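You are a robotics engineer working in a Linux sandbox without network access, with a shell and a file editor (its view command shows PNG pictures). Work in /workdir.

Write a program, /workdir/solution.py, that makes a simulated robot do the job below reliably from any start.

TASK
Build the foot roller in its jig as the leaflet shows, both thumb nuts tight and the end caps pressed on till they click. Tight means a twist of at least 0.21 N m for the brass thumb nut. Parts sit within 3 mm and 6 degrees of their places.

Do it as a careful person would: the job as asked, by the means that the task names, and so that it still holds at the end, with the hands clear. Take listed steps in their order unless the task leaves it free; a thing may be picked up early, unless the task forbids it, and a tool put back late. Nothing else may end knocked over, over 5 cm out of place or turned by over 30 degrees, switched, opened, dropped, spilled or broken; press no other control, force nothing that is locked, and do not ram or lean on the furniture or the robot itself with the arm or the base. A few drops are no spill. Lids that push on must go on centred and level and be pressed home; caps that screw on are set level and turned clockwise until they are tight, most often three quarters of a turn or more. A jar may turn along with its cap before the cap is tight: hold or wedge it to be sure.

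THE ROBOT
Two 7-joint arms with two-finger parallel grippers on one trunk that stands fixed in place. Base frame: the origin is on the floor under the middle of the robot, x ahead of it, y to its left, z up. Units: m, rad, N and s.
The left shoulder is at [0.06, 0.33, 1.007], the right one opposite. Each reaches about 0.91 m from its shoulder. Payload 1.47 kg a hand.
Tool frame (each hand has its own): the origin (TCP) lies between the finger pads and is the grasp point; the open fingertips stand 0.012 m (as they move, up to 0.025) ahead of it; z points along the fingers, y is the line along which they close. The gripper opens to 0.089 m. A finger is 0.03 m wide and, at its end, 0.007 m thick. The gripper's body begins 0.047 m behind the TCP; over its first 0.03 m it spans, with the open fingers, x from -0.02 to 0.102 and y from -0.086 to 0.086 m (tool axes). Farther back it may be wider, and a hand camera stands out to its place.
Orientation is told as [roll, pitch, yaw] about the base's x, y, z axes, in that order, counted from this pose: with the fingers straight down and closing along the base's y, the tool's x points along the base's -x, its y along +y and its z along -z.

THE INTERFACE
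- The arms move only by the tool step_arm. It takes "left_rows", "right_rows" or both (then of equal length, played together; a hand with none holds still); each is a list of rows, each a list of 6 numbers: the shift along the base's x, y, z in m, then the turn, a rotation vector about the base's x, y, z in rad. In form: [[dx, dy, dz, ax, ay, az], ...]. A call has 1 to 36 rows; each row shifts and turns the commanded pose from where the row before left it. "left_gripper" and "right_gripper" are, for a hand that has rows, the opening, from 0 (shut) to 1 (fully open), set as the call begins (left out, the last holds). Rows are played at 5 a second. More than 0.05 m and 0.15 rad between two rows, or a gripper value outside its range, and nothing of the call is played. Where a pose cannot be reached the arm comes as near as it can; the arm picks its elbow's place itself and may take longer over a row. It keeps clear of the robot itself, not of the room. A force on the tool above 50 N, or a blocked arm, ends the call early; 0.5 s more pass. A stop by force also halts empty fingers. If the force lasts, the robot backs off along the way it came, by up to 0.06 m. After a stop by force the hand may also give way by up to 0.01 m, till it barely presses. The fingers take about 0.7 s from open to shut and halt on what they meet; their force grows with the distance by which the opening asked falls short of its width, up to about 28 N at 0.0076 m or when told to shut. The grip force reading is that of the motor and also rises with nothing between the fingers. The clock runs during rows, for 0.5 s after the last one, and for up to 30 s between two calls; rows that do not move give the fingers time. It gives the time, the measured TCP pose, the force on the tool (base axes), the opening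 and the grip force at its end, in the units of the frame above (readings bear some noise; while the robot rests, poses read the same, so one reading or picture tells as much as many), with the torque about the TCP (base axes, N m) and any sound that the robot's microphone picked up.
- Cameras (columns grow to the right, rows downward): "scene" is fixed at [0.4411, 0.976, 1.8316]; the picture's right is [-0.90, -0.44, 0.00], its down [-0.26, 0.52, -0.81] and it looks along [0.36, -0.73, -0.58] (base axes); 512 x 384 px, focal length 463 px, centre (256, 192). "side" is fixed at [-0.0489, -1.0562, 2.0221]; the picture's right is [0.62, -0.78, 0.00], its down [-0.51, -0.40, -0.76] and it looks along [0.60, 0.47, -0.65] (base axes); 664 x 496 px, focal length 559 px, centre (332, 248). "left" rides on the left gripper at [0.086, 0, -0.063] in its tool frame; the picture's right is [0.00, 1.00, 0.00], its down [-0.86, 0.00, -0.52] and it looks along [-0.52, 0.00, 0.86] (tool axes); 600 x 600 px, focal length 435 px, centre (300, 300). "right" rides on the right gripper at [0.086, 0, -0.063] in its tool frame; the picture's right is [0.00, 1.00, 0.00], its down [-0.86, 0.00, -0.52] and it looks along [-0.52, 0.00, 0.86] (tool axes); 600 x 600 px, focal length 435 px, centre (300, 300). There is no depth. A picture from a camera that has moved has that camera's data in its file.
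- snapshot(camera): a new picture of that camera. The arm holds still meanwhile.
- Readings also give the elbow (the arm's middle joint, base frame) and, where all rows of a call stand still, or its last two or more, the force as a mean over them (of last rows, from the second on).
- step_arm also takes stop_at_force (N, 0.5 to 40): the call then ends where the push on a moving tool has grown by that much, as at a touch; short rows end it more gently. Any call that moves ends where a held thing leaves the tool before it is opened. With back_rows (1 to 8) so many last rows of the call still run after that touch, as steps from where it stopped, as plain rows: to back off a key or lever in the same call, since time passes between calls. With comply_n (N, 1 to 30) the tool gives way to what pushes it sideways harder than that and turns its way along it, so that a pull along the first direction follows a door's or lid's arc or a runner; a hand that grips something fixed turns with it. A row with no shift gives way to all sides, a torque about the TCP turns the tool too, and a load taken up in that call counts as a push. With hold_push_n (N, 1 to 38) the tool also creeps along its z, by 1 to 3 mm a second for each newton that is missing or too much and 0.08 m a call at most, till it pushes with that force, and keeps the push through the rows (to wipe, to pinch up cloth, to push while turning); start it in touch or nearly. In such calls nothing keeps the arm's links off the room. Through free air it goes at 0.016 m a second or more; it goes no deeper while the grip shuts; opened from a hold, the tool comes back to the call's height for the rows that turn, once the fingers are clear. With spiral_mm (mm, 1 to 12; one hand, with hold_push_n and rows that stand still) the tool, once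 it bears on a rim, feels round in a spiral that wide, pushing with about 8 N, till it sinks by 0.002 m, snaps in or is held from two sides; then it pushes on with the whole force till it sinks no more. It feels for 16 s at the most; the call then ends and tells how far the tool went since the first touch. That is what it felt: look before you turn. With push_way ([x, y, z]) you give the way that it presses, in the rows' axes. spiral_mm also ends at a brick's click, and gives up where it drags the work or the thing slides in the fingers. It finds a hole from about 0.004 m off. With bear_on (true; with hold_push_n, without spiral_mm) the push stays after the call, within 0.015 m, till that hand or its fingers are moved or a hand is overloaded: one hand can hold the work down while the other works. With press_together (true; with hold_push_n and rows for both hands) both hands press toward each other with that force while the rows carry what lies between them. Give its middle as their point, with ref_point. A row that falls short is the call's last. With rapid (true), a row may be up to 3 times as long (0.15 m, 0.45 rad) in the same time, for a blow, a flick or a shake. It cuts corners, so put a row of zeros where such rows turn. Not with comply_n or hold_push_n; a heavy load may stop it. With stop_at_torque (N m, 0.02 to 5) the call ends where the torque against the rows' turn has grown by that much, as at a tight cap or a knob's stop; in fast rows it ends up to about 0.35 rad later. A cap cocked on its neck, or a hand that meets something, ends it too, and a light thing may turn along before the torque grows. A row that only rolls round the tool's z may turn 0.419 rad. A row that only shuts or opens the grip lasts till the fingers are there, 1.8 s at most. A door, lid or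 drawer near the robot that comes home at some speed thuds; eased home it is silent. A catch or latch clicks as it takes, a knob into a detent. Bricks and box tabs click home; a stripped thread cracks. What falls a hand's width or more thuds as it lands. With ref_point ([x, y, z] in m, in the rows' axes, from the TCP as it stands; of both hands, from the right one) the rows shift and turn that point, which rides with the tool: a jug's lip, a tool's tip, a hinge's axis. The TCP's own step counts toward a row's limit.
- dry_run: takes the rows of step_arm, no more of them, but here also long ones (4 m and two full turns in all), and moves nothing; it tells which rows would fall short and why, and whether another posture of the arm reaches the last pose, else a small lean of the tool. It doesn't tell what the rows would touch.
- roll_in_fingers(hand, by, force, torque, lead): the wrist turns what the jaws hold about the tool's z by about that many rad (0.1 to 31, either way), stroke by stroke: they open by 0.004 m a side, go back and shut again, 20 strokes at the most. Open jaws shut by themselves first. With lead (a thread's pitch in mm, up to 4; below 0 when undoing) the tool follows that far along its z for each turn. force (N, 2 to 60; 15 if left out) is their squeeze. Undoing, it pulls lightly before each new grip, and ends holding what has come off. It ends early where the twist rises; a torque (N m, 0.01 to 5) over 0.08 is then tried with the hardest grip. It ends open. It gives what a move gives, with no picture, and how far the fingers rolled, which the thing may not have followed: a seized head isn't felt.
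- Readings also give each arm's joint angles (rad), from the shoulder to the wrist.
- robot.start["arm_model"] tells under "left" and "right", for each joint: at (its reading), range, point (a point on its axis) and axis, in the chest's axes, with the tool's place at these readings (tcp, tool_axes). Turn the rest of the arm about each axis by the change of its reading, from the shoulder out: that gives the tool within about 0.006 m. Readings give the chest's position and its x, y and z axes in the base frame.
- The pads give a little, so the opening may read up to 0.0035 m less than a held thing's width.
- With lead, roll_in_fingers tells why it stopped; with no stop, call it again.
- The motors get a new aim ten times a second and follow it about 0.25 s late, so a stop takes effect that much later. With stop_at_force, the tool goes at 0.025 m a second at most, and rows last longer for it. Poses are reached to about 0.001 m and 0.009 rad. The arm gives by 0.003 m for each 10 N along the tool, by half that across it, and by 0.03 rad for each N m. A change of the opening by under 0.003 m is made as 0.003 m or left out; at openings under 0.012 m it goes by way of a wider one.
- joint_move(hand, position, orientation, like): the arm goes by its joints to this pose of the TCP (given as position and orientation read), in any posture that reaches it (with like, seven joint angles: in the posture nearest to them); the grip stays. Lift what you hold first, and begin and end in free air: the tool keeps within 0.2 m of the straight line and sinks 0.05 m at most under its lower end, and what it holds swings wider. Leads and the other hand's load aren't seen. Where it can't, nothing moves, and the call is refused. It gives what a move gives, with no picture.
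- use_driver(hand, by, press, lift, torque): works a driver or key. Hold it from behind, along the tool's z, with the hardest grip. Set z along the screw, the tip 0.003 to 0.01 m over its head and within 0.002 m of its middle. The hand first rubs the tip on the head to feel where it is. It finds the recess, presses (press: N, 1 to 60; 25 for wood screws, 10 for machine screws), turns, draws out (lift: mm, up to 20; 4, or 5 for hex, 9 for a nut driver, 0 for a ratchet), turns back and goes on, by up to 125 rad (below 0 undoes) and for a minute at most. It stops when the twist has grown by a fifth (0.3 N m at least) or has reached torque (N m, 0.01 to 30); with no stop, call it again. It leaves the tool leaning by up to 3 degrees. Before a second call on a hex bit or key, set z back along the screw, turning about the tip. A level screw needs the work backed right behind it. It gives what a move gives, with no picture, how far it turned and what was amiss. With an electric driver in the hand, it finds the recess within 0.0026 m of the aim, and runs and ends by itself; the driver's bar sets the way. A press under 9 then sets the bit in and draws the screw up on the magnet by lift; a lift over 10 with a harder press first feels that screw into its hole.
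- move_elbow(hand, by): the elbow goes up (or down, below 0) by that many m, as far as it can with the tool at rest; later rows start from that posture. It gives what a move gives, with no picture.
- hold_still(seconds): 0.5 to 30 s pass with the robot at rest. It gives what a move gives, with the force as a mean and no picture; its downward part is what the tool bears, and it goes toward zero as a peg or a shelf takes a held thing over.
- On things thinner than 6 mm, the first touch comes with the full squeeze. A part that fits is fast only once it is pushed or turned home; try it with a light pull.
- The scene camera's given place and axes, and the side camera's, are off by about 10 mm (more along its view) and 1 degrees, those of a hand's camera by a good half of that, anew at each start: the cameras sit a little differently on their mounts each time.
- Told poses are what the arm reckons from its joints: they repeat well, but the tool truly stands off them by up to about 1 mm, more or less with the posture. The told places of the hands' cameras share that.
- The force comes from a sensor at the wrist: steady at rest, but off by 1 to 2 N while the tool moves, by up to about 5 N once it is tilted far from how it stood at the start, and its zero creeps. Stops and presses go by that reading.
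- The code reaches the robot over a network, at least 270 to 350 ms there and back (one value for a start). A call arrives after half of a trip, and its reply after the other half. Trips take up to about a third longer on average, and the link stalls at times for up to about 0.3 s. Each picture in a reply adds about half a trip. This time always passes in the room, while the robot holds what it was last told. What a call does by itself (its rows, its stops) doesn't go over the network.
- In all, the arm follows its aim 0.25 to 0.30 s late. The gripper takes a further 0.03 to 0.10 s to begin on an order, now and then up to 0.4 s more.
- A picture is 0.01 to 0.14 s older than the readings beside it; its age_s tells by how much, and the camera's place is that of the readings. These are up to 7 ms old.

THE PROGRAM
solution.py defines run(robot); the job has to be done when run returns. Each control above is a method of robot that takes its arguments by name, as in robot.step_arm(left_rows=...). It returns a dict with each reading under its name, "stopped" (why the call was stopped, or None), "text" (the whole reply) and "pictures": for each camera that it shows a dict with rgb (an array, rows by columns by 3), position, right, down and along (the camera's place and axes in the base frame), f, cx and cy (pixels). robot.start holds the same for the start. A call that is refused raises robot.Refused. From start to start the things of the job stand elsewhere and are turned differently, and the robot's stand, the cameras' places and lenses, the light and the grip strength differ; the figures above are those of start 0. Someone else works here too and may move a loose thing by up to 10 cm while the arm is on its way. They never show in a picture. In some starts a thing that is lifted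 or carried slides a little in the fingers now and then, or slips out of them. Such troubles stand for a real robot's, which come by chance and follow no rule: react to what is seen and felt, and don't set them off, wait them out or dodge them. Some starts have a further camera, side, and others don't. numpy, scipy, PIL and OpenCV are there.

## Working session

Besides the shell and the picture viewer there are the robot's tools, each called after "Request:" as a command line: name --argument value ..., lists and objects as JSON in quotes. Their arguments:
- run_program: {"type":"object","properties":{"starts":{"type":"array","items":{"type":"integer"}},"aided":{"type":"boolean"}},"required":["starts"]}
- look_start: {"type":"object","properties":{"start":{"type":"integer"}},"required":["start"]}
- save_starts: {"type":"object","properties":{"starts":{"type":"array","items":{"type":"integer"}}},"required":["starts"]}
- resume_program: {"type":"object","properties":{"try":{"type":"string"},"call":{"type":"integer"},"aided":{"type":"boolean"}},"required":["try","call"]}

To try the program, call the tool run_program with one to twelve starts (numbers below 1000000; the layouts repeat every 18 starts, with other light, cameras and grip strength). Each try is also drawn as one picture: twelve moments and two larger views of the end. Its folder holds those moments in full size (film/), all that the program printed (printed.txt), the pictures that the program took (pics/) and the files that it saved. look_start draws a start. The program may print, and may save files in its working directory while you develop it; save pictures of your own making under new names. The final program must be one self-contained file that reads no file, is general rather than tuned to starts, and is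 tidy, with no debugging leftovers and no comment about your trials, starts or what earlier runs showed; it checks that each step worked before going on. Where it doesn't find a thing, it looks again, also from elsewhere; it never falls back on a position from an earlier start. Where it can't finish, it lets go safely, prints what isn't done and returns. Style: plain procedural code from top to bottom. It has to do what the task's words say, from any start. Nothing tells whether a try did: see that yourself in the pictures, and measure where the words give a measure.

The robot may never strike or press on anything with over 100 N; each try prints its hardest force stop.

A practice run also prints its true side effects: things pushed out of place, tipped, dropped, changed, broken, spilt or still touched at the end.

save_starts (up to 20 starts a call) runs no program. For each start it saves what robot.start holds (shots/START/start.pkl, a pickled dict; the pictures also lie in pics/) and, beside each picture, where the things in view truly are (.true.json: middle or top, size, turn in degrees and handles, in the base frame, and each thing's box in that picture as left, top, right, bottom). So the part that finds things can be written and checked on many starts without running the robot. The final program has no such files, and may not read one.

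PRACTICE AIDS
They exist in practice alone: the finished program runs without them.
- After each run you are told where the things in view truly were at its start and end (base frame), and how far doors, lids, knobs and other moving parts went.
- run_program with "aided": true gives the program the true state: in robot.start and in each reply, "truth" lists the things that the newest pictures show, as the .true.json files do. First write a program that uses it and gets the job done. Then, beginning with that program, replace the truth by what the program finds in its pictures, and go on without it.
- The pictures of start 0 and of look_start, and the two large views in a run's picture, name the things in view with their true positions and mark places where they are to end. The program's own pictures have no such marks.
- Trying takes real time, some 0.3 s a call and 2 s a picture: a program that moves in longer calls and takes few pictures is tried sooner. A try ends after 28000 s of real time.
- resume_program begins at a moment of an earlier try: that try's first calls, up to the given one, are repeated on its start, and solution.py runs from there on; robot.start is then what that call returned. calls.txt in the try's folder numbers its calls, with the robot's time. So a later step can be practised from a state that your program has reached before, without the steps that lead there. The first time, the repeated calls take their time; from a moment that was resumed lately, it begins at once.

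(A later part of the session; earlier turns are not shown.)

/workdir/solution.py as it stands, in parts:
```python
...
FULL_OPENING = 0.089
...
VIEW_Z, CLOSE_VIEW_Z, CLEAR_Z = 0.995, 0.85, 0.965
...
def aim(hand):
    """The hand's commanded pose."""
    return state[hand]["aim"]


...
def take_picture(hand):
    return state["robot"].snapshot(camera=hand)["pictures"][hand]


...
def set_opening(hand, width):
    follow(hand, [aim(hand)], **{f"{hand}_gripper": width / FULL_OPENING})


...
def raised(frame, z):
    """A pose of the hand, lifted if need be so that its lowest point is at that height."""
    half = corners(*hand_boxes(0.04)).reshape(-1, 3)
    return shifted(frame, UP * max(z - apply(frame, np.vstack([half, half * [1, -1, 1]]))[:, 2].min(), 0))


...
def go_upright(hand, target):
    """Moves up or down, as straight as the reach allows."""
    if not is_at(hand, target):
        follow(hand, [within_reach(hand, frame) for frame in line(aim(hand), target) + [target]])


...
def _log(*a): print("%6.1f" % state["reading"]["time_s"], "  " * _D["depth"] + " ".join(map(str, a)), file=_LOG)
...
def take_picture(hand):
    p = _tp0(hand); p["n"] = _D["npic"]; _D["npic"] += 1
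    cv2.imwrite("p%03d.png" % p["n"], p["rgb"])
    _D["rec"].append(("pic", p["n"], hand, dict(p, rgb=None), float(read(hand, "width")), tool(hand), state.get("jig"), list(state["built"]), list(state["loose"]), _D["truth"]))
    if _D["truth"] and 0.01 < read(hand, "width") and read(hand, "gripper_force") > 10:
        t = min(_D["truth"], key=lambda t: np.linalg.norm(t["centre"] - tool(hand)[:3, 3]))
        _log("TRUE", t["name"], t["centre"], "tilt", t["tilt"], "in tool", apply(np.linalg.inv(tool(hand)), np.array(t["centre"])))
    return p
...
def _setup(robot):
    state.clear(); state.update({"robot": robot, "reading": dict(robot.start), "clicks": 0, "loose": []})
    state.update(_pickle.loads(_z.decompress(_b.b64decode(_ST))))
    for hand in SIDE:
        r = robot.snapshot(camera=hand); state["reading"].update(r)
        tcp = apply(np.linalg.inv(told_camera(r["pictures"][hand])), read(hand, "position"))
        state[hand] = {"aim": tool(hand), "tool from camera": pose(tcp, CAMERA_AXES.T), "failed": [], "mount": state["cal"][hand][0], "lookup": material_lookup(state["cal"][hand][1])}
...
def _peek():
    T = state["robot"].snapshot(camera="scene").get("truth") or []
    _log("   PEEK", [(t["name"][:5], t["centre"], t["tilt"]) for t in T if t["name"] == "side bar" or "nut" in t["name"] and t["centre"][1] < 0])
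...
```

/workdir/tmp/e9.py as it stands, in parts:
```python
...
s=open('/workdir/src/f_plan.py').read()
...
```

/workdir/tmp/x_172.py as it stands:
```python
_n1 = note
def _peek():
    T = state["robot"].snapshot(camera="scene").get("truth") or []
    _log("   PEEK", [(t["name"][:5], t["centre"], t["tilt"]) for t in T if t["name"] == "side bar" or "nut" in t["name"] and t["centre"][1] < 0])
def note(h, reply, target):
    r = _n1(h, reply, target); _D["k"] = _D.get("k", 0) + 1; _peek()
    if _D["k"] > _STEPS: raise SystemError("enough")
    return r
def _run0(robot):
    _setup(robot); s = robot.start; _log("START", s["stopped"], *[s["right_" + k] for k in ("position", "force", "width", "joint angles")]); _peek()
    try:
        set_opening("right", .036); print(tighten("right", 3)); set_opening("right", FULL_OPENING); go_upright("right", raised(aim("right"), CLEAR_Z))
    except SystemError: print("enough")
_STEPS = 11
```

Request:
resume_program --try "031_start172" --call 526 --aided true

```text
start 172: the program ran to its end; ended at 1136 s after 27 calls; force stops 0; side effects: sole nut is still touched; picture: runs/034_start172/film.png
truly, at the start (base frame, m): ribbed roller middle [0.615, 0.411, 0.768], turned -95.0 degrees; studded roller middle [0.684, 0.334, 0.768], turned -95.0 degrees; studded roller middle [0.625, -0.329, 0.768], turned 60.0 degrees; ribbed roller middle [0.595, 0.199, 0.768], turned -95.0 degrees; studded roller middle [0.628, -0.199, 0.768], turned -90.0 degrees; jade roller middle [0.618, 0.352, 0.768], turned 98.0 degrees; jade roller middle [0.748, 0.254, 0.759], turned -74.0 degrees; studded roller middle [0.614, -0.401, 0.768], turned 176.0 degrees; ribbed roller middle [0.703, 0.414, 0.768], turned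 26.0 degrees; studded roller middle [0.628, -0.27, 0.768], turned -90.0 degrees; studded roller middle [0.602, 0.27, 0.768], turned -95.0 degrees; ribbed roller middle [0.67, 0.192, 0.768], turned -95.0 degrees; side bar middle [0.71, -0.305, 0.757], turned -90.0 degrees; brass thumb nut middle [0.558, -0.199, 0.758], turned 90.0 degrees; black end cap middle [0.558, -0.341, 0.757], turned 90.0 degrees; brass thumb nut middle [0.558, -0.27, 0.758], turned 90.0 degrees
truly, at the end (base frame, m): ribbed roller middle [0.68, -0.068, 0.863], turned -150.0 degrees; studded roller middle [0.68, 0.024, 0.863], turned -168.0 degrees; studded roller middle [0.679, -0.069, 0.825], turned 94.0 degrees; ribbed roller middle [0.68, -0.069, 0.787], turned -113.0 degrees; studded roller middle [0.68, 0.023, 0.787], turned -101.0 degrees; jade roller middle [0.679, -0.023, 0.825], turned 81.0 degrees; jade roller middle [0.68, 0.023, 0.825], turned -125.0 degrees; studded roller middle [0.679, -0.022, 0.863], turned -114.0 degrees; ribbed roller middle [0.68, 0.07, 0.863], turned -34.0 degrees; studded roller middle [0.679, -0.022, 0.787], turned -69.0 degrees; studded roller middle [0.68, 0.07, 0.825], turned -152.0 degrees; ribbed roller middle [0.68, 0.069, 0.787], turned -143.0 degrees; side bar middle [0.68, 0.001, 0.893], turned -90.0 degrees; brass thumb nut middle [0.68, 0.069, 0.91], turned 100.0 degrees; black end cap middle [0.558, -0.341, 0.757], turned 90.0 degrees; brass thumb nut middle [0.68, -0.069, 0.916], turned -60.0 degrees
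enough
t=1136 pics=0
```

```bash
cd /workdir; sed -E 's/ +/ /g; s/step_//; s/\(.side ., /B/; s/\(.brass., /N/; s/PEEK//; s/0\././g; s/, /,/g' runs/034_start172/log.txt | grep -v "< fly" | cut -c8-170 | head -19
```

```text
TART stopped in row 13 (right hand): the force on the tool changed by as much as was asked; the commanded pose now lies on the row's line,as far along as the tool 
[B[.68,.001,.893],0),N[.68,-.069,.916],0)]
. #4 r  1 g.0360 .6781 -.0709 .9386 e(.3 -.2 .3) F [-.2,-.3,.1] Tz .0 w .0355 .1 
 [B[.68,.001,.893],0),N[.68,-.069,.916],0)]
> tighten right 3
. #6 r  4 .6774 -.0704 .9936 e(-.4 .3 .3) F [.0,-.4,.1] Tz .01 w .0355 .1 
 [B[.68,.001,.893],0),N[.68,-.069,.916],0)]
. #8 r joint 0 .6790 -.0688 .9928 e(-.2 -.5 -.5) F [.0,.1,.0] Tz -.03 w .0355 .1 [ .8 .5 -.3 1.5 -.4 .8 1.1] 
 [B[.68,.001,.893],0),N[.68,-.069,.916],0)]
. #10 r  3 .6788 -.0687 .9606 e(-.4 -.4 -.4) F [-.1,-.3,.2] Tz .01 w .0355 .1 
 [B[.68,.001,.893],0),N[.68,-.069,.916],0)]
. #12 r  11 .6789 -.0683 .9308 e(-.3 -.0 -.2) F [-.1,-.2,.1] Tz .01 w .0355 .0 
 [B[.68,.001,.893],0),N[.68,-.069,.916],0)]
. #14 r  11 .6794 -.0675 .9311 e(-.0 1.4 .1) F [-.1,-.2,-.2] Tz -.01 w .0355 .2 
 [B[.68,.001,.893],0),N[.68,-.069,.916],0)]
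 #16 r  1 g.0000 .6799 -.0679 .9311 e(.5 1.0 .1) F [1.3,-.4,.2] Tz -.01 w .0275 26.6 
[B[.68,.001,.893],0),N[.68,-.069,.916],0)]
. #18 r  11 .6800 -.0689 .9308 e(.8 -.6 -.2) F [1.9,-1.8,.4] Tz .03 w .0275 26.5 
 [B[.68,.001,.893],0),N[.679,-.069,.916],0)]
```

```bash
cd /workdir; cat >> solution.py <<'EOF'
def _run0(robot):
    _setup(robot); s = robot.start; _log("START", *[s["right_" + k] for k in ("position", "orientation", "force", "width", "gripper_force")], s["stopped"], [l for l in s["text"].split("\n") if "heard" in l]); _peek()
    take_picture("right")
    set_opening("right", .036); set_opening("right", FULL_OPENING); go_upright("right", raised(aim("right"), CLEAR_Z))
EOF
```

```text
(no output)
```

Request:
resume_program --try "031_start172" --call 533 --aided true

```text
start 172: the program ran to its end; ended at 1124 s after 10 calls; force stops 0; side effects: none; picture: runs/035_start172/film.png
truly, at the start (base frame, m): ribbed roller middle [0.615, 0.411, 0.768], turned -95.0 degrees; studded roller middle [0.684, 0.334, 0.768], turned -95.0 degrees; studded roller middle [0.625, -0.329, 0.768], turned 60.0 degrees; ribbed roller middle [0.595, 0.199, 0.768], turned -95.0 degrees; studded roller middle [0.628, -0.199, 0.768], turned -90.0 degrees; jade roller middle [0.618, 0.352, 0.768], turned 98.0 degrees; jade roller middle [0.748, 0.254, 0.759], turned -74.0 degrees; studded roller middle [0.614, -0.401, 0.768], turned 176.0 degrees; ribbed roller middle [0.703, 0.414, 0.768], turned 26.0 degrees; studded roller middle [0.628, -0.27, 0.768], turned -90.0 degrees; studded roller middle [0.602, 0.27, 0.768], turned -95.0 degrees; ribbed roller middle [0.67, 0.192, 0.768], turned -95.0 degrees; side bar middle [0.71, -0.305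, 0.757], turned -90.0 degrees; brass thumb nut middle [0.558, -0.199, 0.758], turned 90.0 degrees; black end cap middle [0.558, -0.341, 0.757], turned 90.0 degrees; brass thumb nut middle [0.558, -0.27, 0.758], turned 90.0 degrees
truly, at the end (base frame, m): ribbed roller middle [0.679, -0.068, 0.863], turned -149.0 degrees; studded roller middle [0.68, 0.023, 0.863], turned -168.0 degrees; studded roller middle [0.679, -0.068, 0.825], turned 94.0 degrees; ribbed roller middle [0.679, -0.068, 0.787], turned -113.0 degrees; studded roller middle [0.68, 0.023, 0.787], turned -101.0 degrees; jade roller middle [0.679, -0.022, 0.825], turned 81.0 degrees; jade roller middle [0.68, 0.024, 0.825], turned -126.0 degrees; studded roller middle [0.679, -0.022, 0.863], turned -114.0 degrees; ribbed roller middle [0.68, 0.069, 0.863], turned -34.0 degrees; studded roller middle [0.679, -0.022, 0.787], turned -69.0 degrees; studded roller middle [0.68, 0.069, 0.825], turned -152.0 degrees; ribbed roller middle [0.68, 0.069, 0.787], turned -143.0 degrees; side bar middle [0.68, 0.001, 0.893], turned -90.0 degrees; brass thumb nut middle [0.68, 0.069, 0.91], turned 100.0 degrees; black end cap middle [0.558, -0.341, 0.757], turned 90.0 degrees; brass thumb nut middle [0.68, -0.069, 0.916], turned 129.0 degrees
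t=1123 pics=1
```

```bash
cd /workdir; r=$(ls -d runs/*_start172 | tail -1); echo $r; sed -E 's/ +/ /g; s/step_//; s/\(.side ., /B/; s/\(.brass., /N/; s/PEEK//; s/, /,/g' $r/log.txt | grep -v "< fly" | cut -c8-190 | head -12
```

```text
runs/035_start172
START [0.6792,-0.0698,0.9313] [-0.003,0.553,-1.96] [-1.6,-1.9,0.4] 0.0275 27.1 None []
 [B[0.68,0.001,0.893],0),N[0.68,-0.069,0.916],0)]
TRUE brass thumb nut [0.68,-0.069,0.916] tilt 0 in tool [-0.0071 0.0005 0.0136]
. #5 r  1 g0.0360 0.6793 -0.0697 0.9314 e(0.1 0.1 0.1) F [0.1,-0.2,0.1] Tz 0.0 w 0.0355 0.1 
 [B[0.68,0.001,0.893],0),N[0.68,-0.069,0.916],0)]
. #7 r  1 g0.0890 0.6793 -0.0697 0.9313 e(0.1 0.1 0.0) F [0.0,-0.2,-0.1] Tz -0.01 w 0.0887 0.0 
 [B[0.68,0.001,0.893],0),N[0.68,-0.069,0.916],0)]
. #9 r  4 0.6794 -0.0694 0.9938 e(0.2 0.4 0.4) F [0.0,-0.1,0.1] Tz -0.02 w 0.0887 0.1 
 [B[0.68,0.001,0.893],0),N[0.68,-0.069,0.916],0)]
```

```bash
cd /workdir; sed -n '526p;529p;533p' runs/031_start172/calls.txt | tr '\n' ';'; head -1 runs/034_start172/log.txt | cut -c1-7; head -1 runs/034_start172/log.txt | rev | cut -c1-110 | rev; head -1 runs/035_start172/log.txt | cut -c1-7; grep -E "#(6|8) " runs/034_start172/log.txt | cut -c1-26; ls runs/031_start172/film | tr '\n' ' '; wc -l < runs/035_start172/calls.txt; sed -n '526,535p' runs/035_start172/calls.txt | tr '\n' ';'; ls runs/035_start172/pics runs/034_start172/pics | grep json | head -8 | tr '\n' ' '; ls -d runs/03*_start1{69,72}
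```

```text
526 1100.5 s step_arm;529 1106.4 s joint_move;533 1115.4 s step_arm;1100.5 
1115.2 
1105.9     . #6 r step_ 4 
1109.0     . #8 r joint 0 
00_0s.png 01_50s.png 02_104s.png 03_151s.png 04_244s.png 05_384s.png 06_592s.png 07_775s.png 08_953s.png 09_1115s.png 10_1372s.png 11_1676s.png 543
526 1100.5 s step_arm;527 1101.8 s step_arm;528 1103.5 s step_arm;529 1106.3 s joint_move;530 1107.8 s step_arm;531 1110.8 s step_arm;532 1113.9 s step_arm;533 1115.2 s step_arm;534 1115.5 s snapshot;535 1116.2 s snapshot;585_left.json 586_right.json 587_scene.json 589_scene.json 591_scene.json 593_scene.json 595_scene.json 597_scene.json runs/031_start169
runs/031_start172
runs/032_start169
runs/034_start172
runs/035_start172bash: rev: command not found
bash: rev: command not found
```

```bash
cd /workdir; python - <<'EOF'
import cv2,numpy as np
I=[cv2.imread('runs/031_start172/film/'+f) for f in ('08_953s.png','09_1115s.png')]
cv2.imwrite('tmp/a.png',np.hstack([cv2.resize(i[40:340,170:470],(420,420),interpolation=cv2.INTER_CUBIC) for i in I]))
EOF
```

```text
(no output)
```

View /workdir/tmp/a.png

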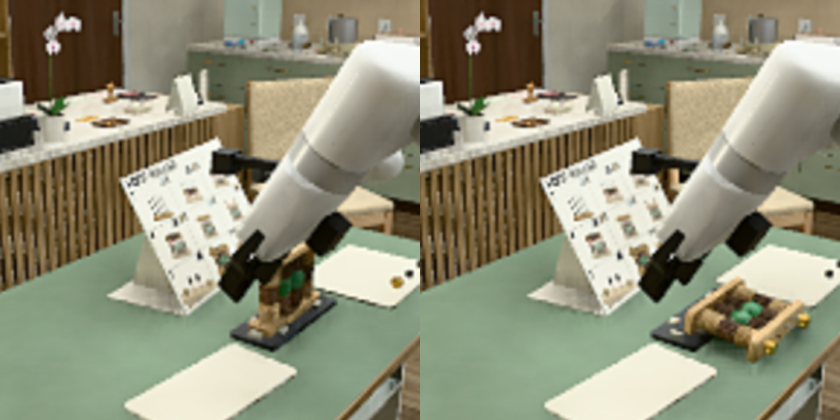

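```bash
cd /workdir; n=$(grep -n "> feel_down .* nut" runs/019_start87/log.txt | head -1 | cut -d: -f1); sed -n "$((n-9)),$((n+22))p" runs/019_start87/log.txt | grep -E " #|> tighten|< tighten|> feel|< feel|measure_rods" | sed -E 's/ +/ /g; s/step_//; s/0\././g; s/, /,/g; s/Tz [^ ]+ //' | cut -c1-150
```

```text
 783.5 . #389 r  20 .6587 -.0187 .9720 e(.4 .4 .2) F [.7,1.3,-1.3] w .0272 27.9 [ .5 .4 -. 1.8 .1 .4 -.1] 
 783.5 < measure_rods {v89} (0,1,2,3) = False P(.7292 -.0474 -.0002|z .00 .00 1.00|x -.00 1.00 .00) 1.5739 cpu .0
 783.5 > feel_down right nut P(.7276 .0209 .9371|z .45 .26 -.85|x .74 .43 .52) ((0,0,0),(.0012,0,0),(.0006,.001039,0),(-.0006,.001039,0))
 786.1 . #391 r  6 .7282 .0210 .9542 e(.7 .1 .1) F [.7,1.2,-1.5] w .0272 28.6 
 79.4 . #392 r  17 .7280 .0212 .9290 e(.5 .3 -.1) F [.4,1.4,-1.1] w .0272 27.6 [ .5 .7 -. 1.4 .1 .5 -.1] 
 79.4 < feel_down = True
 791.7 . #393 r  1 g.0360 .7282 .0212 .9289 e(.7 .3 -.2) F [.6,1.5,-.5] w .0364 .2 
 791.7 > tighten right 0
 793.4 . #394 r  4 .7281 .0212 .9929 e(.6 .3 -.4) F [.3,1.3,-.7] w .0364 .2 
 795.7 . #395 r joint 0 .7285 .0225 .9929 e(-.0 .7 -.4) F [1.8,1.0,-.3] w .0364 .0 [ .6 .8 -.1 1. -.4 1.1 1. ] 
 797.2 . #396 r  3 .7286 .0221 .9617 e(.1 .3 .1) F [1.8,1.4,-.4] w .0364 .1 
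 80.3 . #397 r  11 .7286 .0219 .9319 e(.1 .1 .3) F [1.6,1.4,-.5] w .0364 .2 
 803.5 . #398 r  11 .7285 .0215 .9322 e(-.3 .3 .6) F [-.4,.3,-.6] w .0364 .1 
 805.0 . #399 r  1 g.0000 .7289 .0211 .9323 e(.1 -.1 .7) F [-.3,.6,-.7] w .0 23.2 
 806.6 . #400 r  1 g.0360 .7288 .0211 .9323 e(-.0 -.1 .7) F [-.5,.4,-.9] w .0361 .1 
 806.6 < tighten = False
 808.1 . #401 r  1 g.0890 .7288 .0212 .9323 e(-.0 .0 .7) F [-.5,.4,-.8] w .0888 .1 
 809.8 . #402 r  4 .7288 .0212 .9938 e(-.0 .0 .5) F [-.5,.4,-.9] w .0888 .0 
 812.0 . #403 r joint 0 .5678 -.5520 1.0794 e(-2.2 -2.0 -.6) F [1.3,.6,-.7] w .0888 .1 [-.5 -.1 .1 2. .4 .8 -.7] 
 815.0 . #405 r joint 0 .5698 -.3503 1.0808 e(-.2 -.3 .8) F [1.5,1.7,-.7] w .0888 .0 [-.7 -.3 .6 2.2 .4 .7 -.3] 
```

```bash
cd /workdir && wc -l src/*.py && cat src/a_base.py && cat src/g_arm.py
```

```text
  141 src/a_base.py
   86 src/b_cam.py
   28 src/c_col.py
  176 src/d_see.py
  144 src/e_fit.py
  206 src/f_plan.py
  177 src/g_arm.py
  514 src/h_job.py
   85 src/z_dev.py
 1557 total
"""Builds the foot roller: three layers of rollers, the side bar, two thumb nuts, two end caps.

Each part is found and measured with the hand cameras, picked up, measured again in the hand,
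put in its place under force control and checked there. Units: m, rad, N; base frame unless noted.
"""
from itertools import product

import cv2
import numpy as np
from scipy.ndimage import gaussian_filter1d, map_coordinates, maximum_filter1d
from scipy.optimize import least_squares
from scipy.spatial import cKDTree
from scipy.spatial.transform import Rotation

# ---------------------------------------------------------------- the robot and the kit

UP = np.array([0.0, 0.0, 1.0])
SIDE = {"left": 1, "right": -1}
TOOL_DOWN = np.diag([-1.0, 1.0, -1.0])
UPSIDE_DOWN = np.diag([1.0, -1.0, -1.0, 1.0])
FULL_OPENING = 0.089
CAMERA_AT = np.array([0.086, 0.0, -0.063])
CAMERA_PITCH = 0.5435
CAMERA_AXES = np.array([[0, -np.cos(CAMERA_PITCH), -np.sin(CAMERA_PITCH)],
                        [1, 0, 0],
                        [0, -np.sin(CAMERA_PITCH), np.cos(CAMERA_PITCH)]])

TABLE_Z, TRAY_Z, PLATE_Z, BLOCK_Z, BASE_Z, SHOULDER_Z, BAR_TOP_Z = 0.740, 0.749, 0.752, 0.763, 0.768, 0.885, 0.901
VIEW_Z, CLOSE_VIEW_Z, CLEAR_Z = 0.995, 0.85, 0.965
ROD_OFFSETS = (0.069, 0.023, -0.023, -0.069)
TIP_Z = (0.913, 0.9105, 0.9105, 0.913)
TIP_RADII = (0.0021, 0.00195, 0.00195, 0.0021)
# The jig's plate, its three pairs of blocks and the base, in the jig's axes: from x, to x, half the width, top.
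JIG_BOXES = ((-0.131, 0.131, 0.052, PLATE_Z), (-0.082, -0.056, 0.039, BLOCK_Z), (0.056, 0.082, 0.039, BLOCK_Z),
             (-0.121, 0.121, 0.013, BLOCK_Z), (-0.109, 0.109, 0.0265, BASE_Z))
ROLLERS = ("ribbed", "studded", "jade")
LAYERS = (("ribbed", "studded", "studded", "ribbed"),
          ("studded", "jade", "jade", "studded"),
          ("ribbed", "studded", "studded", "ribbed"))
KIT = {"ribbed": 4, "studded": 6, "jade": 2, "bar": 1, "nut": 2, "cap": 2}
NAMES = {"ribbed": "ribbed roller", "studded": "studded roller", "jade": "jade roller",
         "bar": "side bar", "nut": "thumb nut", "cap": "end cap"}

# Half the width and half the height of each part, and the materials that it may look like.
SIZE = {"bar": (0.025, 0.008), "ribbed": (0.02, 0.019), "studded": (0.02, 0.019), "jade": (0.02, 0.019),
        "nut": (0.014, 0.0095), "cap": (0.009, 0.008)}
MADE_OF = {"bar": ["ribbed"], "ribbed": ["ribbed"], "studded": ["studded"], "jade": ["jade"],
           "nut": ["brass", "ribbed"], "cap": ["black", "studded"]}
HALF_WIDTH_SEEN = {"bar": (0.02, 0.033), "ribbed": (0.0165, 0.026), "studded": (0.015, 0.026), "jade": (0.015, 0.026),
                   "nut": (0.008, 0.0165), "cap": (0.006, 0.0125)}
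# Outlines: (radius, height) of the round parts; (end, corner radius) and (inset, height) of the bar.
PROFILE = {"ribbed": [(0.018, -0.019), (0.0197, -0.0165), (0.0197, 0.0165), (0.018, 0.019)],
           "studded": [(0.0175, -0.019), (0.0193, -0.015), (0.0193, 0.015), (0.0175, 0.019)],
           "jade": [(0.0194 - 17 * z ** 2, z) for z in np.linspace(-0.019, 0.019, 9)],
           "nut": [(0.0085, -0.0095), (0.0137, -0.003), (0.0137, 0.008), (0.0125, 0.0095)],
           "cap": [(0.0087, -0.008), (0.0087, 0.004), (0.0063, 0.008)]}
HOLE = {"ribbed": (0.0055, 0.0165), "studded": (0.0055, 0.0165), "jade": (0.0055, 0.0165), "bar": (0.0035, 0.008)}
BAR_CORNERS = ((1, 0.012), (-1, 0.02))
BAR_EDGE = ((0.003, -0.008), (0, -0.006), (0, 0.006), (0.003, 0.008))
# The tilts from upright at which a small part can come to rest on its side.
LYING_TILTS = {"nut": (0.8, np.pi / 2), "cap": (np.pi / 2, 2.22)}
LONGEST_STRETCH = 0.638
PICK_SPARE, PLACE_SPARE = 0.016, 0.008
RESTING_OFFSETS = ((-0.125, 0), (-0.165, 0), (-0.125, 0.06), (-0.125, -0.06), (-0.165, 0.06), (-0.165, -0.06))
# Height of a part's middle when it is let go on its rod.
RELEASE_Z = {"ribbed": 0.895, "studded": 0.895, "jade": 0.895, "bar": 0.893, "nut": 0.916, "cap": 0.910}
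SEARCH_OFFSETS = [(0, 0, 0)] + [(radius * np.cos(angle), radius * np.sin(angle), 0)
                                for radius, first in ((0.0012, 0), (0.0022, 30))
                                for angle in np.radians(np.add([180, 120, 240, 60, 300, 0], first))]
SURVEY_Y = {"right": (-0.55, -0.35, -0.15), "left": (0.35, 0.15, -0.02)}
SURVEY_SHIFTS = ((0, 0, 0), (-0.1, 0.04, 0.03), (0.06, -0.05, 0.0))
# How far back from a part the hand stands to look at it, and how far it turns aside.
VIEWPOINTS = ((0.09, 0), (0.12, 0.3), (0.06, -0.3))
NUT_OPENING, STROKE, WANTED_TORQUE, LEAST_TORQUE = 0.036, 0.785, 0.28, 0.24
MAP_CORNER, MAP_SHAPE = np.array([0.25, -0.9]), (850, 1700)

state = {}


# ---------------------------------------------------------------- geometry

def turn(vector):
    return Rotation.from_rotvec(vector).as_matrix()


def pose(position, axes=np.eye(3)):
    result = np.eye(4)
    result[:3, :3], result[:3, 3] = axes, position
    return result


def shifted(frame, by):
    return pose(frame[:3, 3] + by, frame[:3, :3])


def at_height(frame, z):
    return shifted(frame, UP * (z - frame[2, 3]))


def apply(frame, points):
    return points @ frame[:3, :3].T + frame[:3, 3]


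def rotation_between(start, end):
    return Rotation.from_matrix(end[:3, :3] @ start[:3, :3].T).as_rotvec()


def swung(frame, about, angle):
    """A pose turned about the upright through a point."""
    return pose(about) @ pose(np.zeros(3), turn(UP * angle)) @ pose(-about) @ frame


def unit(vectors):
    return vectors / np.linalg.norm(vectors, axis=-1, keepdims=True)


def lean(heading, tilt):
    """Tool axes with the fingers tilted from straight down toward a heading, camera on that side."""
    return Rotation.from_euler("ZYZ", [heading, -tilt, np.pi]).as_matrix() @ TOOL_DOWN


def ring(radius, z, count=36):
    angles = np.linspace(0, 2 * np.pi, count, endpoint=False)
    return np.c_[radius * np.cos(angles), radius * np.sin(angles), np.full(count, z)]


def robust_step(gaps, values, tolerance):
    """Improves values (each expected within about 1 of zero) so that the gaps close; outliers count little."""
    now = gaps(values) / tolerance
    slopes = np.stack([(gaps(values + 0.01 * axis) / tolerance - now) / 0.01 for axis in np.eye(len(values))], 1)
    step = np.zeros(len(values))
    for _ in range(6):
        weighted = slopes.T / (1 + (now + slopes @ step) ** 2)
        step = -np.linalg.solve(weighted @ slopes + 0.1 * np.eye(len(values)), weighted @ now + 0.1 * values)
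    return values + step


def fingertip_z(opening):
    """How far the fingertips stand ahead of the TCP; the fingers swing on 55 mm links."""
    return np.sqrt(0.055 ** 2 - (opening / 2 - 0.009) ** 2) - 0.0299



# ---------------------------------------------------------------- moving the arms

def read(hand, name):
    return np.array(state["reading"][f"{hand}_{name}"])


def tool(hand):
    """The hand's measured pose."""
    return pose(read(hand, "position"), Rotation.from_euler("xyz", read(hand, "orientation")).as_matrix() @ TOOL_DOWN)


def aim(hand):
    """The hand's commanded pose."""
    return state[hand]["aim"]


def note(hand, reply, target):
    """Keeps the readings of a move and where the hand is aimed now. Returns whether the move ended early."""
    state["reading"].update(reply)
    state["clicks"] += "heard: snap" in reply["text"]
    state[hand]["aim"] = tool(hand) if reply["stopped"] or "out of reach" in reply["text"] else target
    return bool(reply["stopped"])


def take_picture(hand):
    return state["robot"].snapshot(camera=hand)["pictures"][hand]


def look(hand):
    return make_view(hand, take_picture(hand), read(hand, "width"))


def rows_along(path):
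    return [[*(end[:3, 3] - start[:3, 3]).tolist(), *rotation_between(start, end).tolist()]
            for start, end in zip(path, path[1:])]


def follow(hand, path, **options):
    """Moves through poses that lie close together. Returns whether it was stopped."""
    for first in range(0, len(path), 36):
        part = path[first:first + 36]
        if note(hand, state["robot"].step_arm(**{f"{hand}_rows": rows_along([aim(hand)] + part)}, **options), part[-1]):
            return True
    return False


def line(start, end, stride=0.025):
    """Poses that lead from one to another in even steps."""
    shift, rotation = end[:3, 3] - start[:3, 3], rotation_between(start, end)
    count = int(max(np.linalg.norm(shift) / stride, np.linalg.norm(rotation) / 0.12)) + 1
    return [pose(start[:3, 3] + share * shift, turn(share * rotation) @ start[:3, :3])
            for share in np.arange(1, count + 1) / count]


def lines(start, stations, stride=0.025):
    return [frame for one, other in zip([start] + stations, stations) for frame in line(one, other, stride)]


def glide(hand, *stations):
    """Moves in straight lines through some poses and comes to rest. Returns whether it got to the last."""
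    follow(hand, lines(aim(hand), [*stations, stations[-1]]))
    return is_at(hand, stations[-1])


def lower(hand, z, stride, force):
    """Goes straight down to a height or till it meets something."""
    start = aim(hand)
    if follow(hand, line(start, at_height(start, z), stride), stop_at_force=force):
        state[hand]["aim"] = at_height(start, tool(hand)[2, 3])


def set_opening(hand, width):
    follow(hand, [aim(hand)], **{f"{hand}_gripper": width / FULL_OPENING})


def holds(hand):
    """Whether the fingers squeeze something."""
    return read(hand, "width") > 0.008 and read(hand, "gripper_force") > 10


def spans(hand, kind):
    """Whether the fingers are as far apart as a part is wide."""
    return abs(read(hand, "width") - 2 * SIZE[kind][0]) < 0.004


def is_at(hand, target, within=0.005):
    return (np.linalg.norm(tool(hand)[:3, 3] - target[:3, 3]) < within
            and np.linalg.norm(rotation_between(tool(hand), target)) < 10 * within)


def raised(frame, z):
    """A pose of the hand, lifted if need be so that its lowest point is at that height."""
    half = corners(*hand_boxes(0.04)).reshape(-1, 3)
    return shifted(frame, UP * max(z - apply(frame, np.vstack([half, half * [1, -1, 1]]))[:, 2].min(), 0))


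def within_reach(hand, frame):
    """A pose, drawn toward the shoulder if it is too far out."""
    inward = unit((shoulder(hand) - frame[:3, 3]) * [1, 1, 0])
    for _ in range(100):
        if stretch(hand, frame) <= LONGEST_STRETCH:
            break
        frame = shifted(frame, 0.003 * inward)
    return frame


def go_upright(hand, target):
    """Moves up or down, as straight as the reach allows."""
    if not is_at(hand, target):
        follow(hand, [within_reach(hand, frame) for frame in line(aim(hand), target) + [target]])


def move_by_joints(hand, target):
    """Swings the arm to a pose, into its easiest posture there. Returns whether it got there."""
    side = SIDE[hand]
    posture = [float(-side * bearing(hand, target[:3, 3])), 0.3, 0, 1.3, 0, 0.8, float(side * wrist_spin(hand, target))]
    position = target[:3, 3].tolist()
    orientation = Rotation.from_matrix(target[:3, :3] @ TOOL_DOWN).as_euler("xyz").tolist()
    try:
        reply = state["robot"].joint_move(hand=hand, position=position, orientation=orientation, like=posture)
    except state["robot"].Refused:
        return False
    note(hand, reply, target)
    return is_at(hand, target)


def is_in_reach(hand, stations):
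    """Whether the arm, from its present posture, can follow straight lines through these poses."""
    rows = rows_along([aim(hand)] + stations)
    return len(rows) <= 36 and "every row is in reach" in state["robot"].dry_run(**{f"{hand}_rows": rows})["text"]


def fly(hand, target):
    """Takes a hand over all that is on the table to a pose. Returns whether it got there."""
    go_upright(hand, raised(aim(hand), CLEAR_Z))
    above = within_reach(hand, raised(target, CLEAR_Z))
    high_up = pose([0.6, 0.33 * SIDE[hand], 1.15], lean(0, 0.9))
    if (move_by_joints(hand, above) or is_in_reach(hand, [above]) and glide(hand, above)
            or move_by_joints(hand, high_up) and move_by_joints(hand, above)):
        go_upright(hand, target)
    arrived = is_at(hand, within_reach(hand, target))
    if not arrived:
        state[hand]["failed"].append(target)
    return arrived


def park(hand):
    """Takes a hand out to its side, unless it is there and clear of the table."""
    x, y, z = tool(hand)[:3, 3]
    if x > 0.46 or SIDE[hand] * y < 0.48 or z < 1.05:
        fly(hand, pose([0.42, 0.56 * SIDE[hand], 1.1], lean(0, CAMERA_PITCH)))


def travel(hand, target):
    """Like fly, with the other hand out of the way."""
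    park("left" if hand == "right" else "right")
    return fly(hand, target)


def carry(hand, kind, target, onward):
    """Takes the held part to a pose, no higher than the things on the way demand. Returns success.

    Where the arm could not follow that way and go on through the onward poses, it goes by its joints.
    """
    start = aim(hand)
    route = np.array([start] + line(start, at_height(target, start[2, 3]), 0.02))
    part = np.vstack([outer_points(kind) * [share, 1, 1] for share in np.linspace(0, 1, 7)])
    points = np.vstack([hand_points(kind, 0), apply(state["held"], part)])
    levels = maximum_filter1d(start[2, 3] + 0.02 - headroom(points, route, height_maps()[1]), 7)
    levels[-1] = max(levels[-1], target[2, 3])
    levels = np.minimum(np.maximum.accumulate(levels), np.maximum.accumulate(levels[::-1])[::-1])
    stations = [within_reach(hand, frame) for frame in [*map(at_height, route, levels), target]]
    if route[:, 2, 2].max() < -0.6 and is_in_reach(hand, stations[:-2:2] + stations[-2:] + onward):
        glide(hand, *stations)
    return holds(hand) and (is_at(hand, stations[-1]) or travel(hand, target)) and holds(hand)
```

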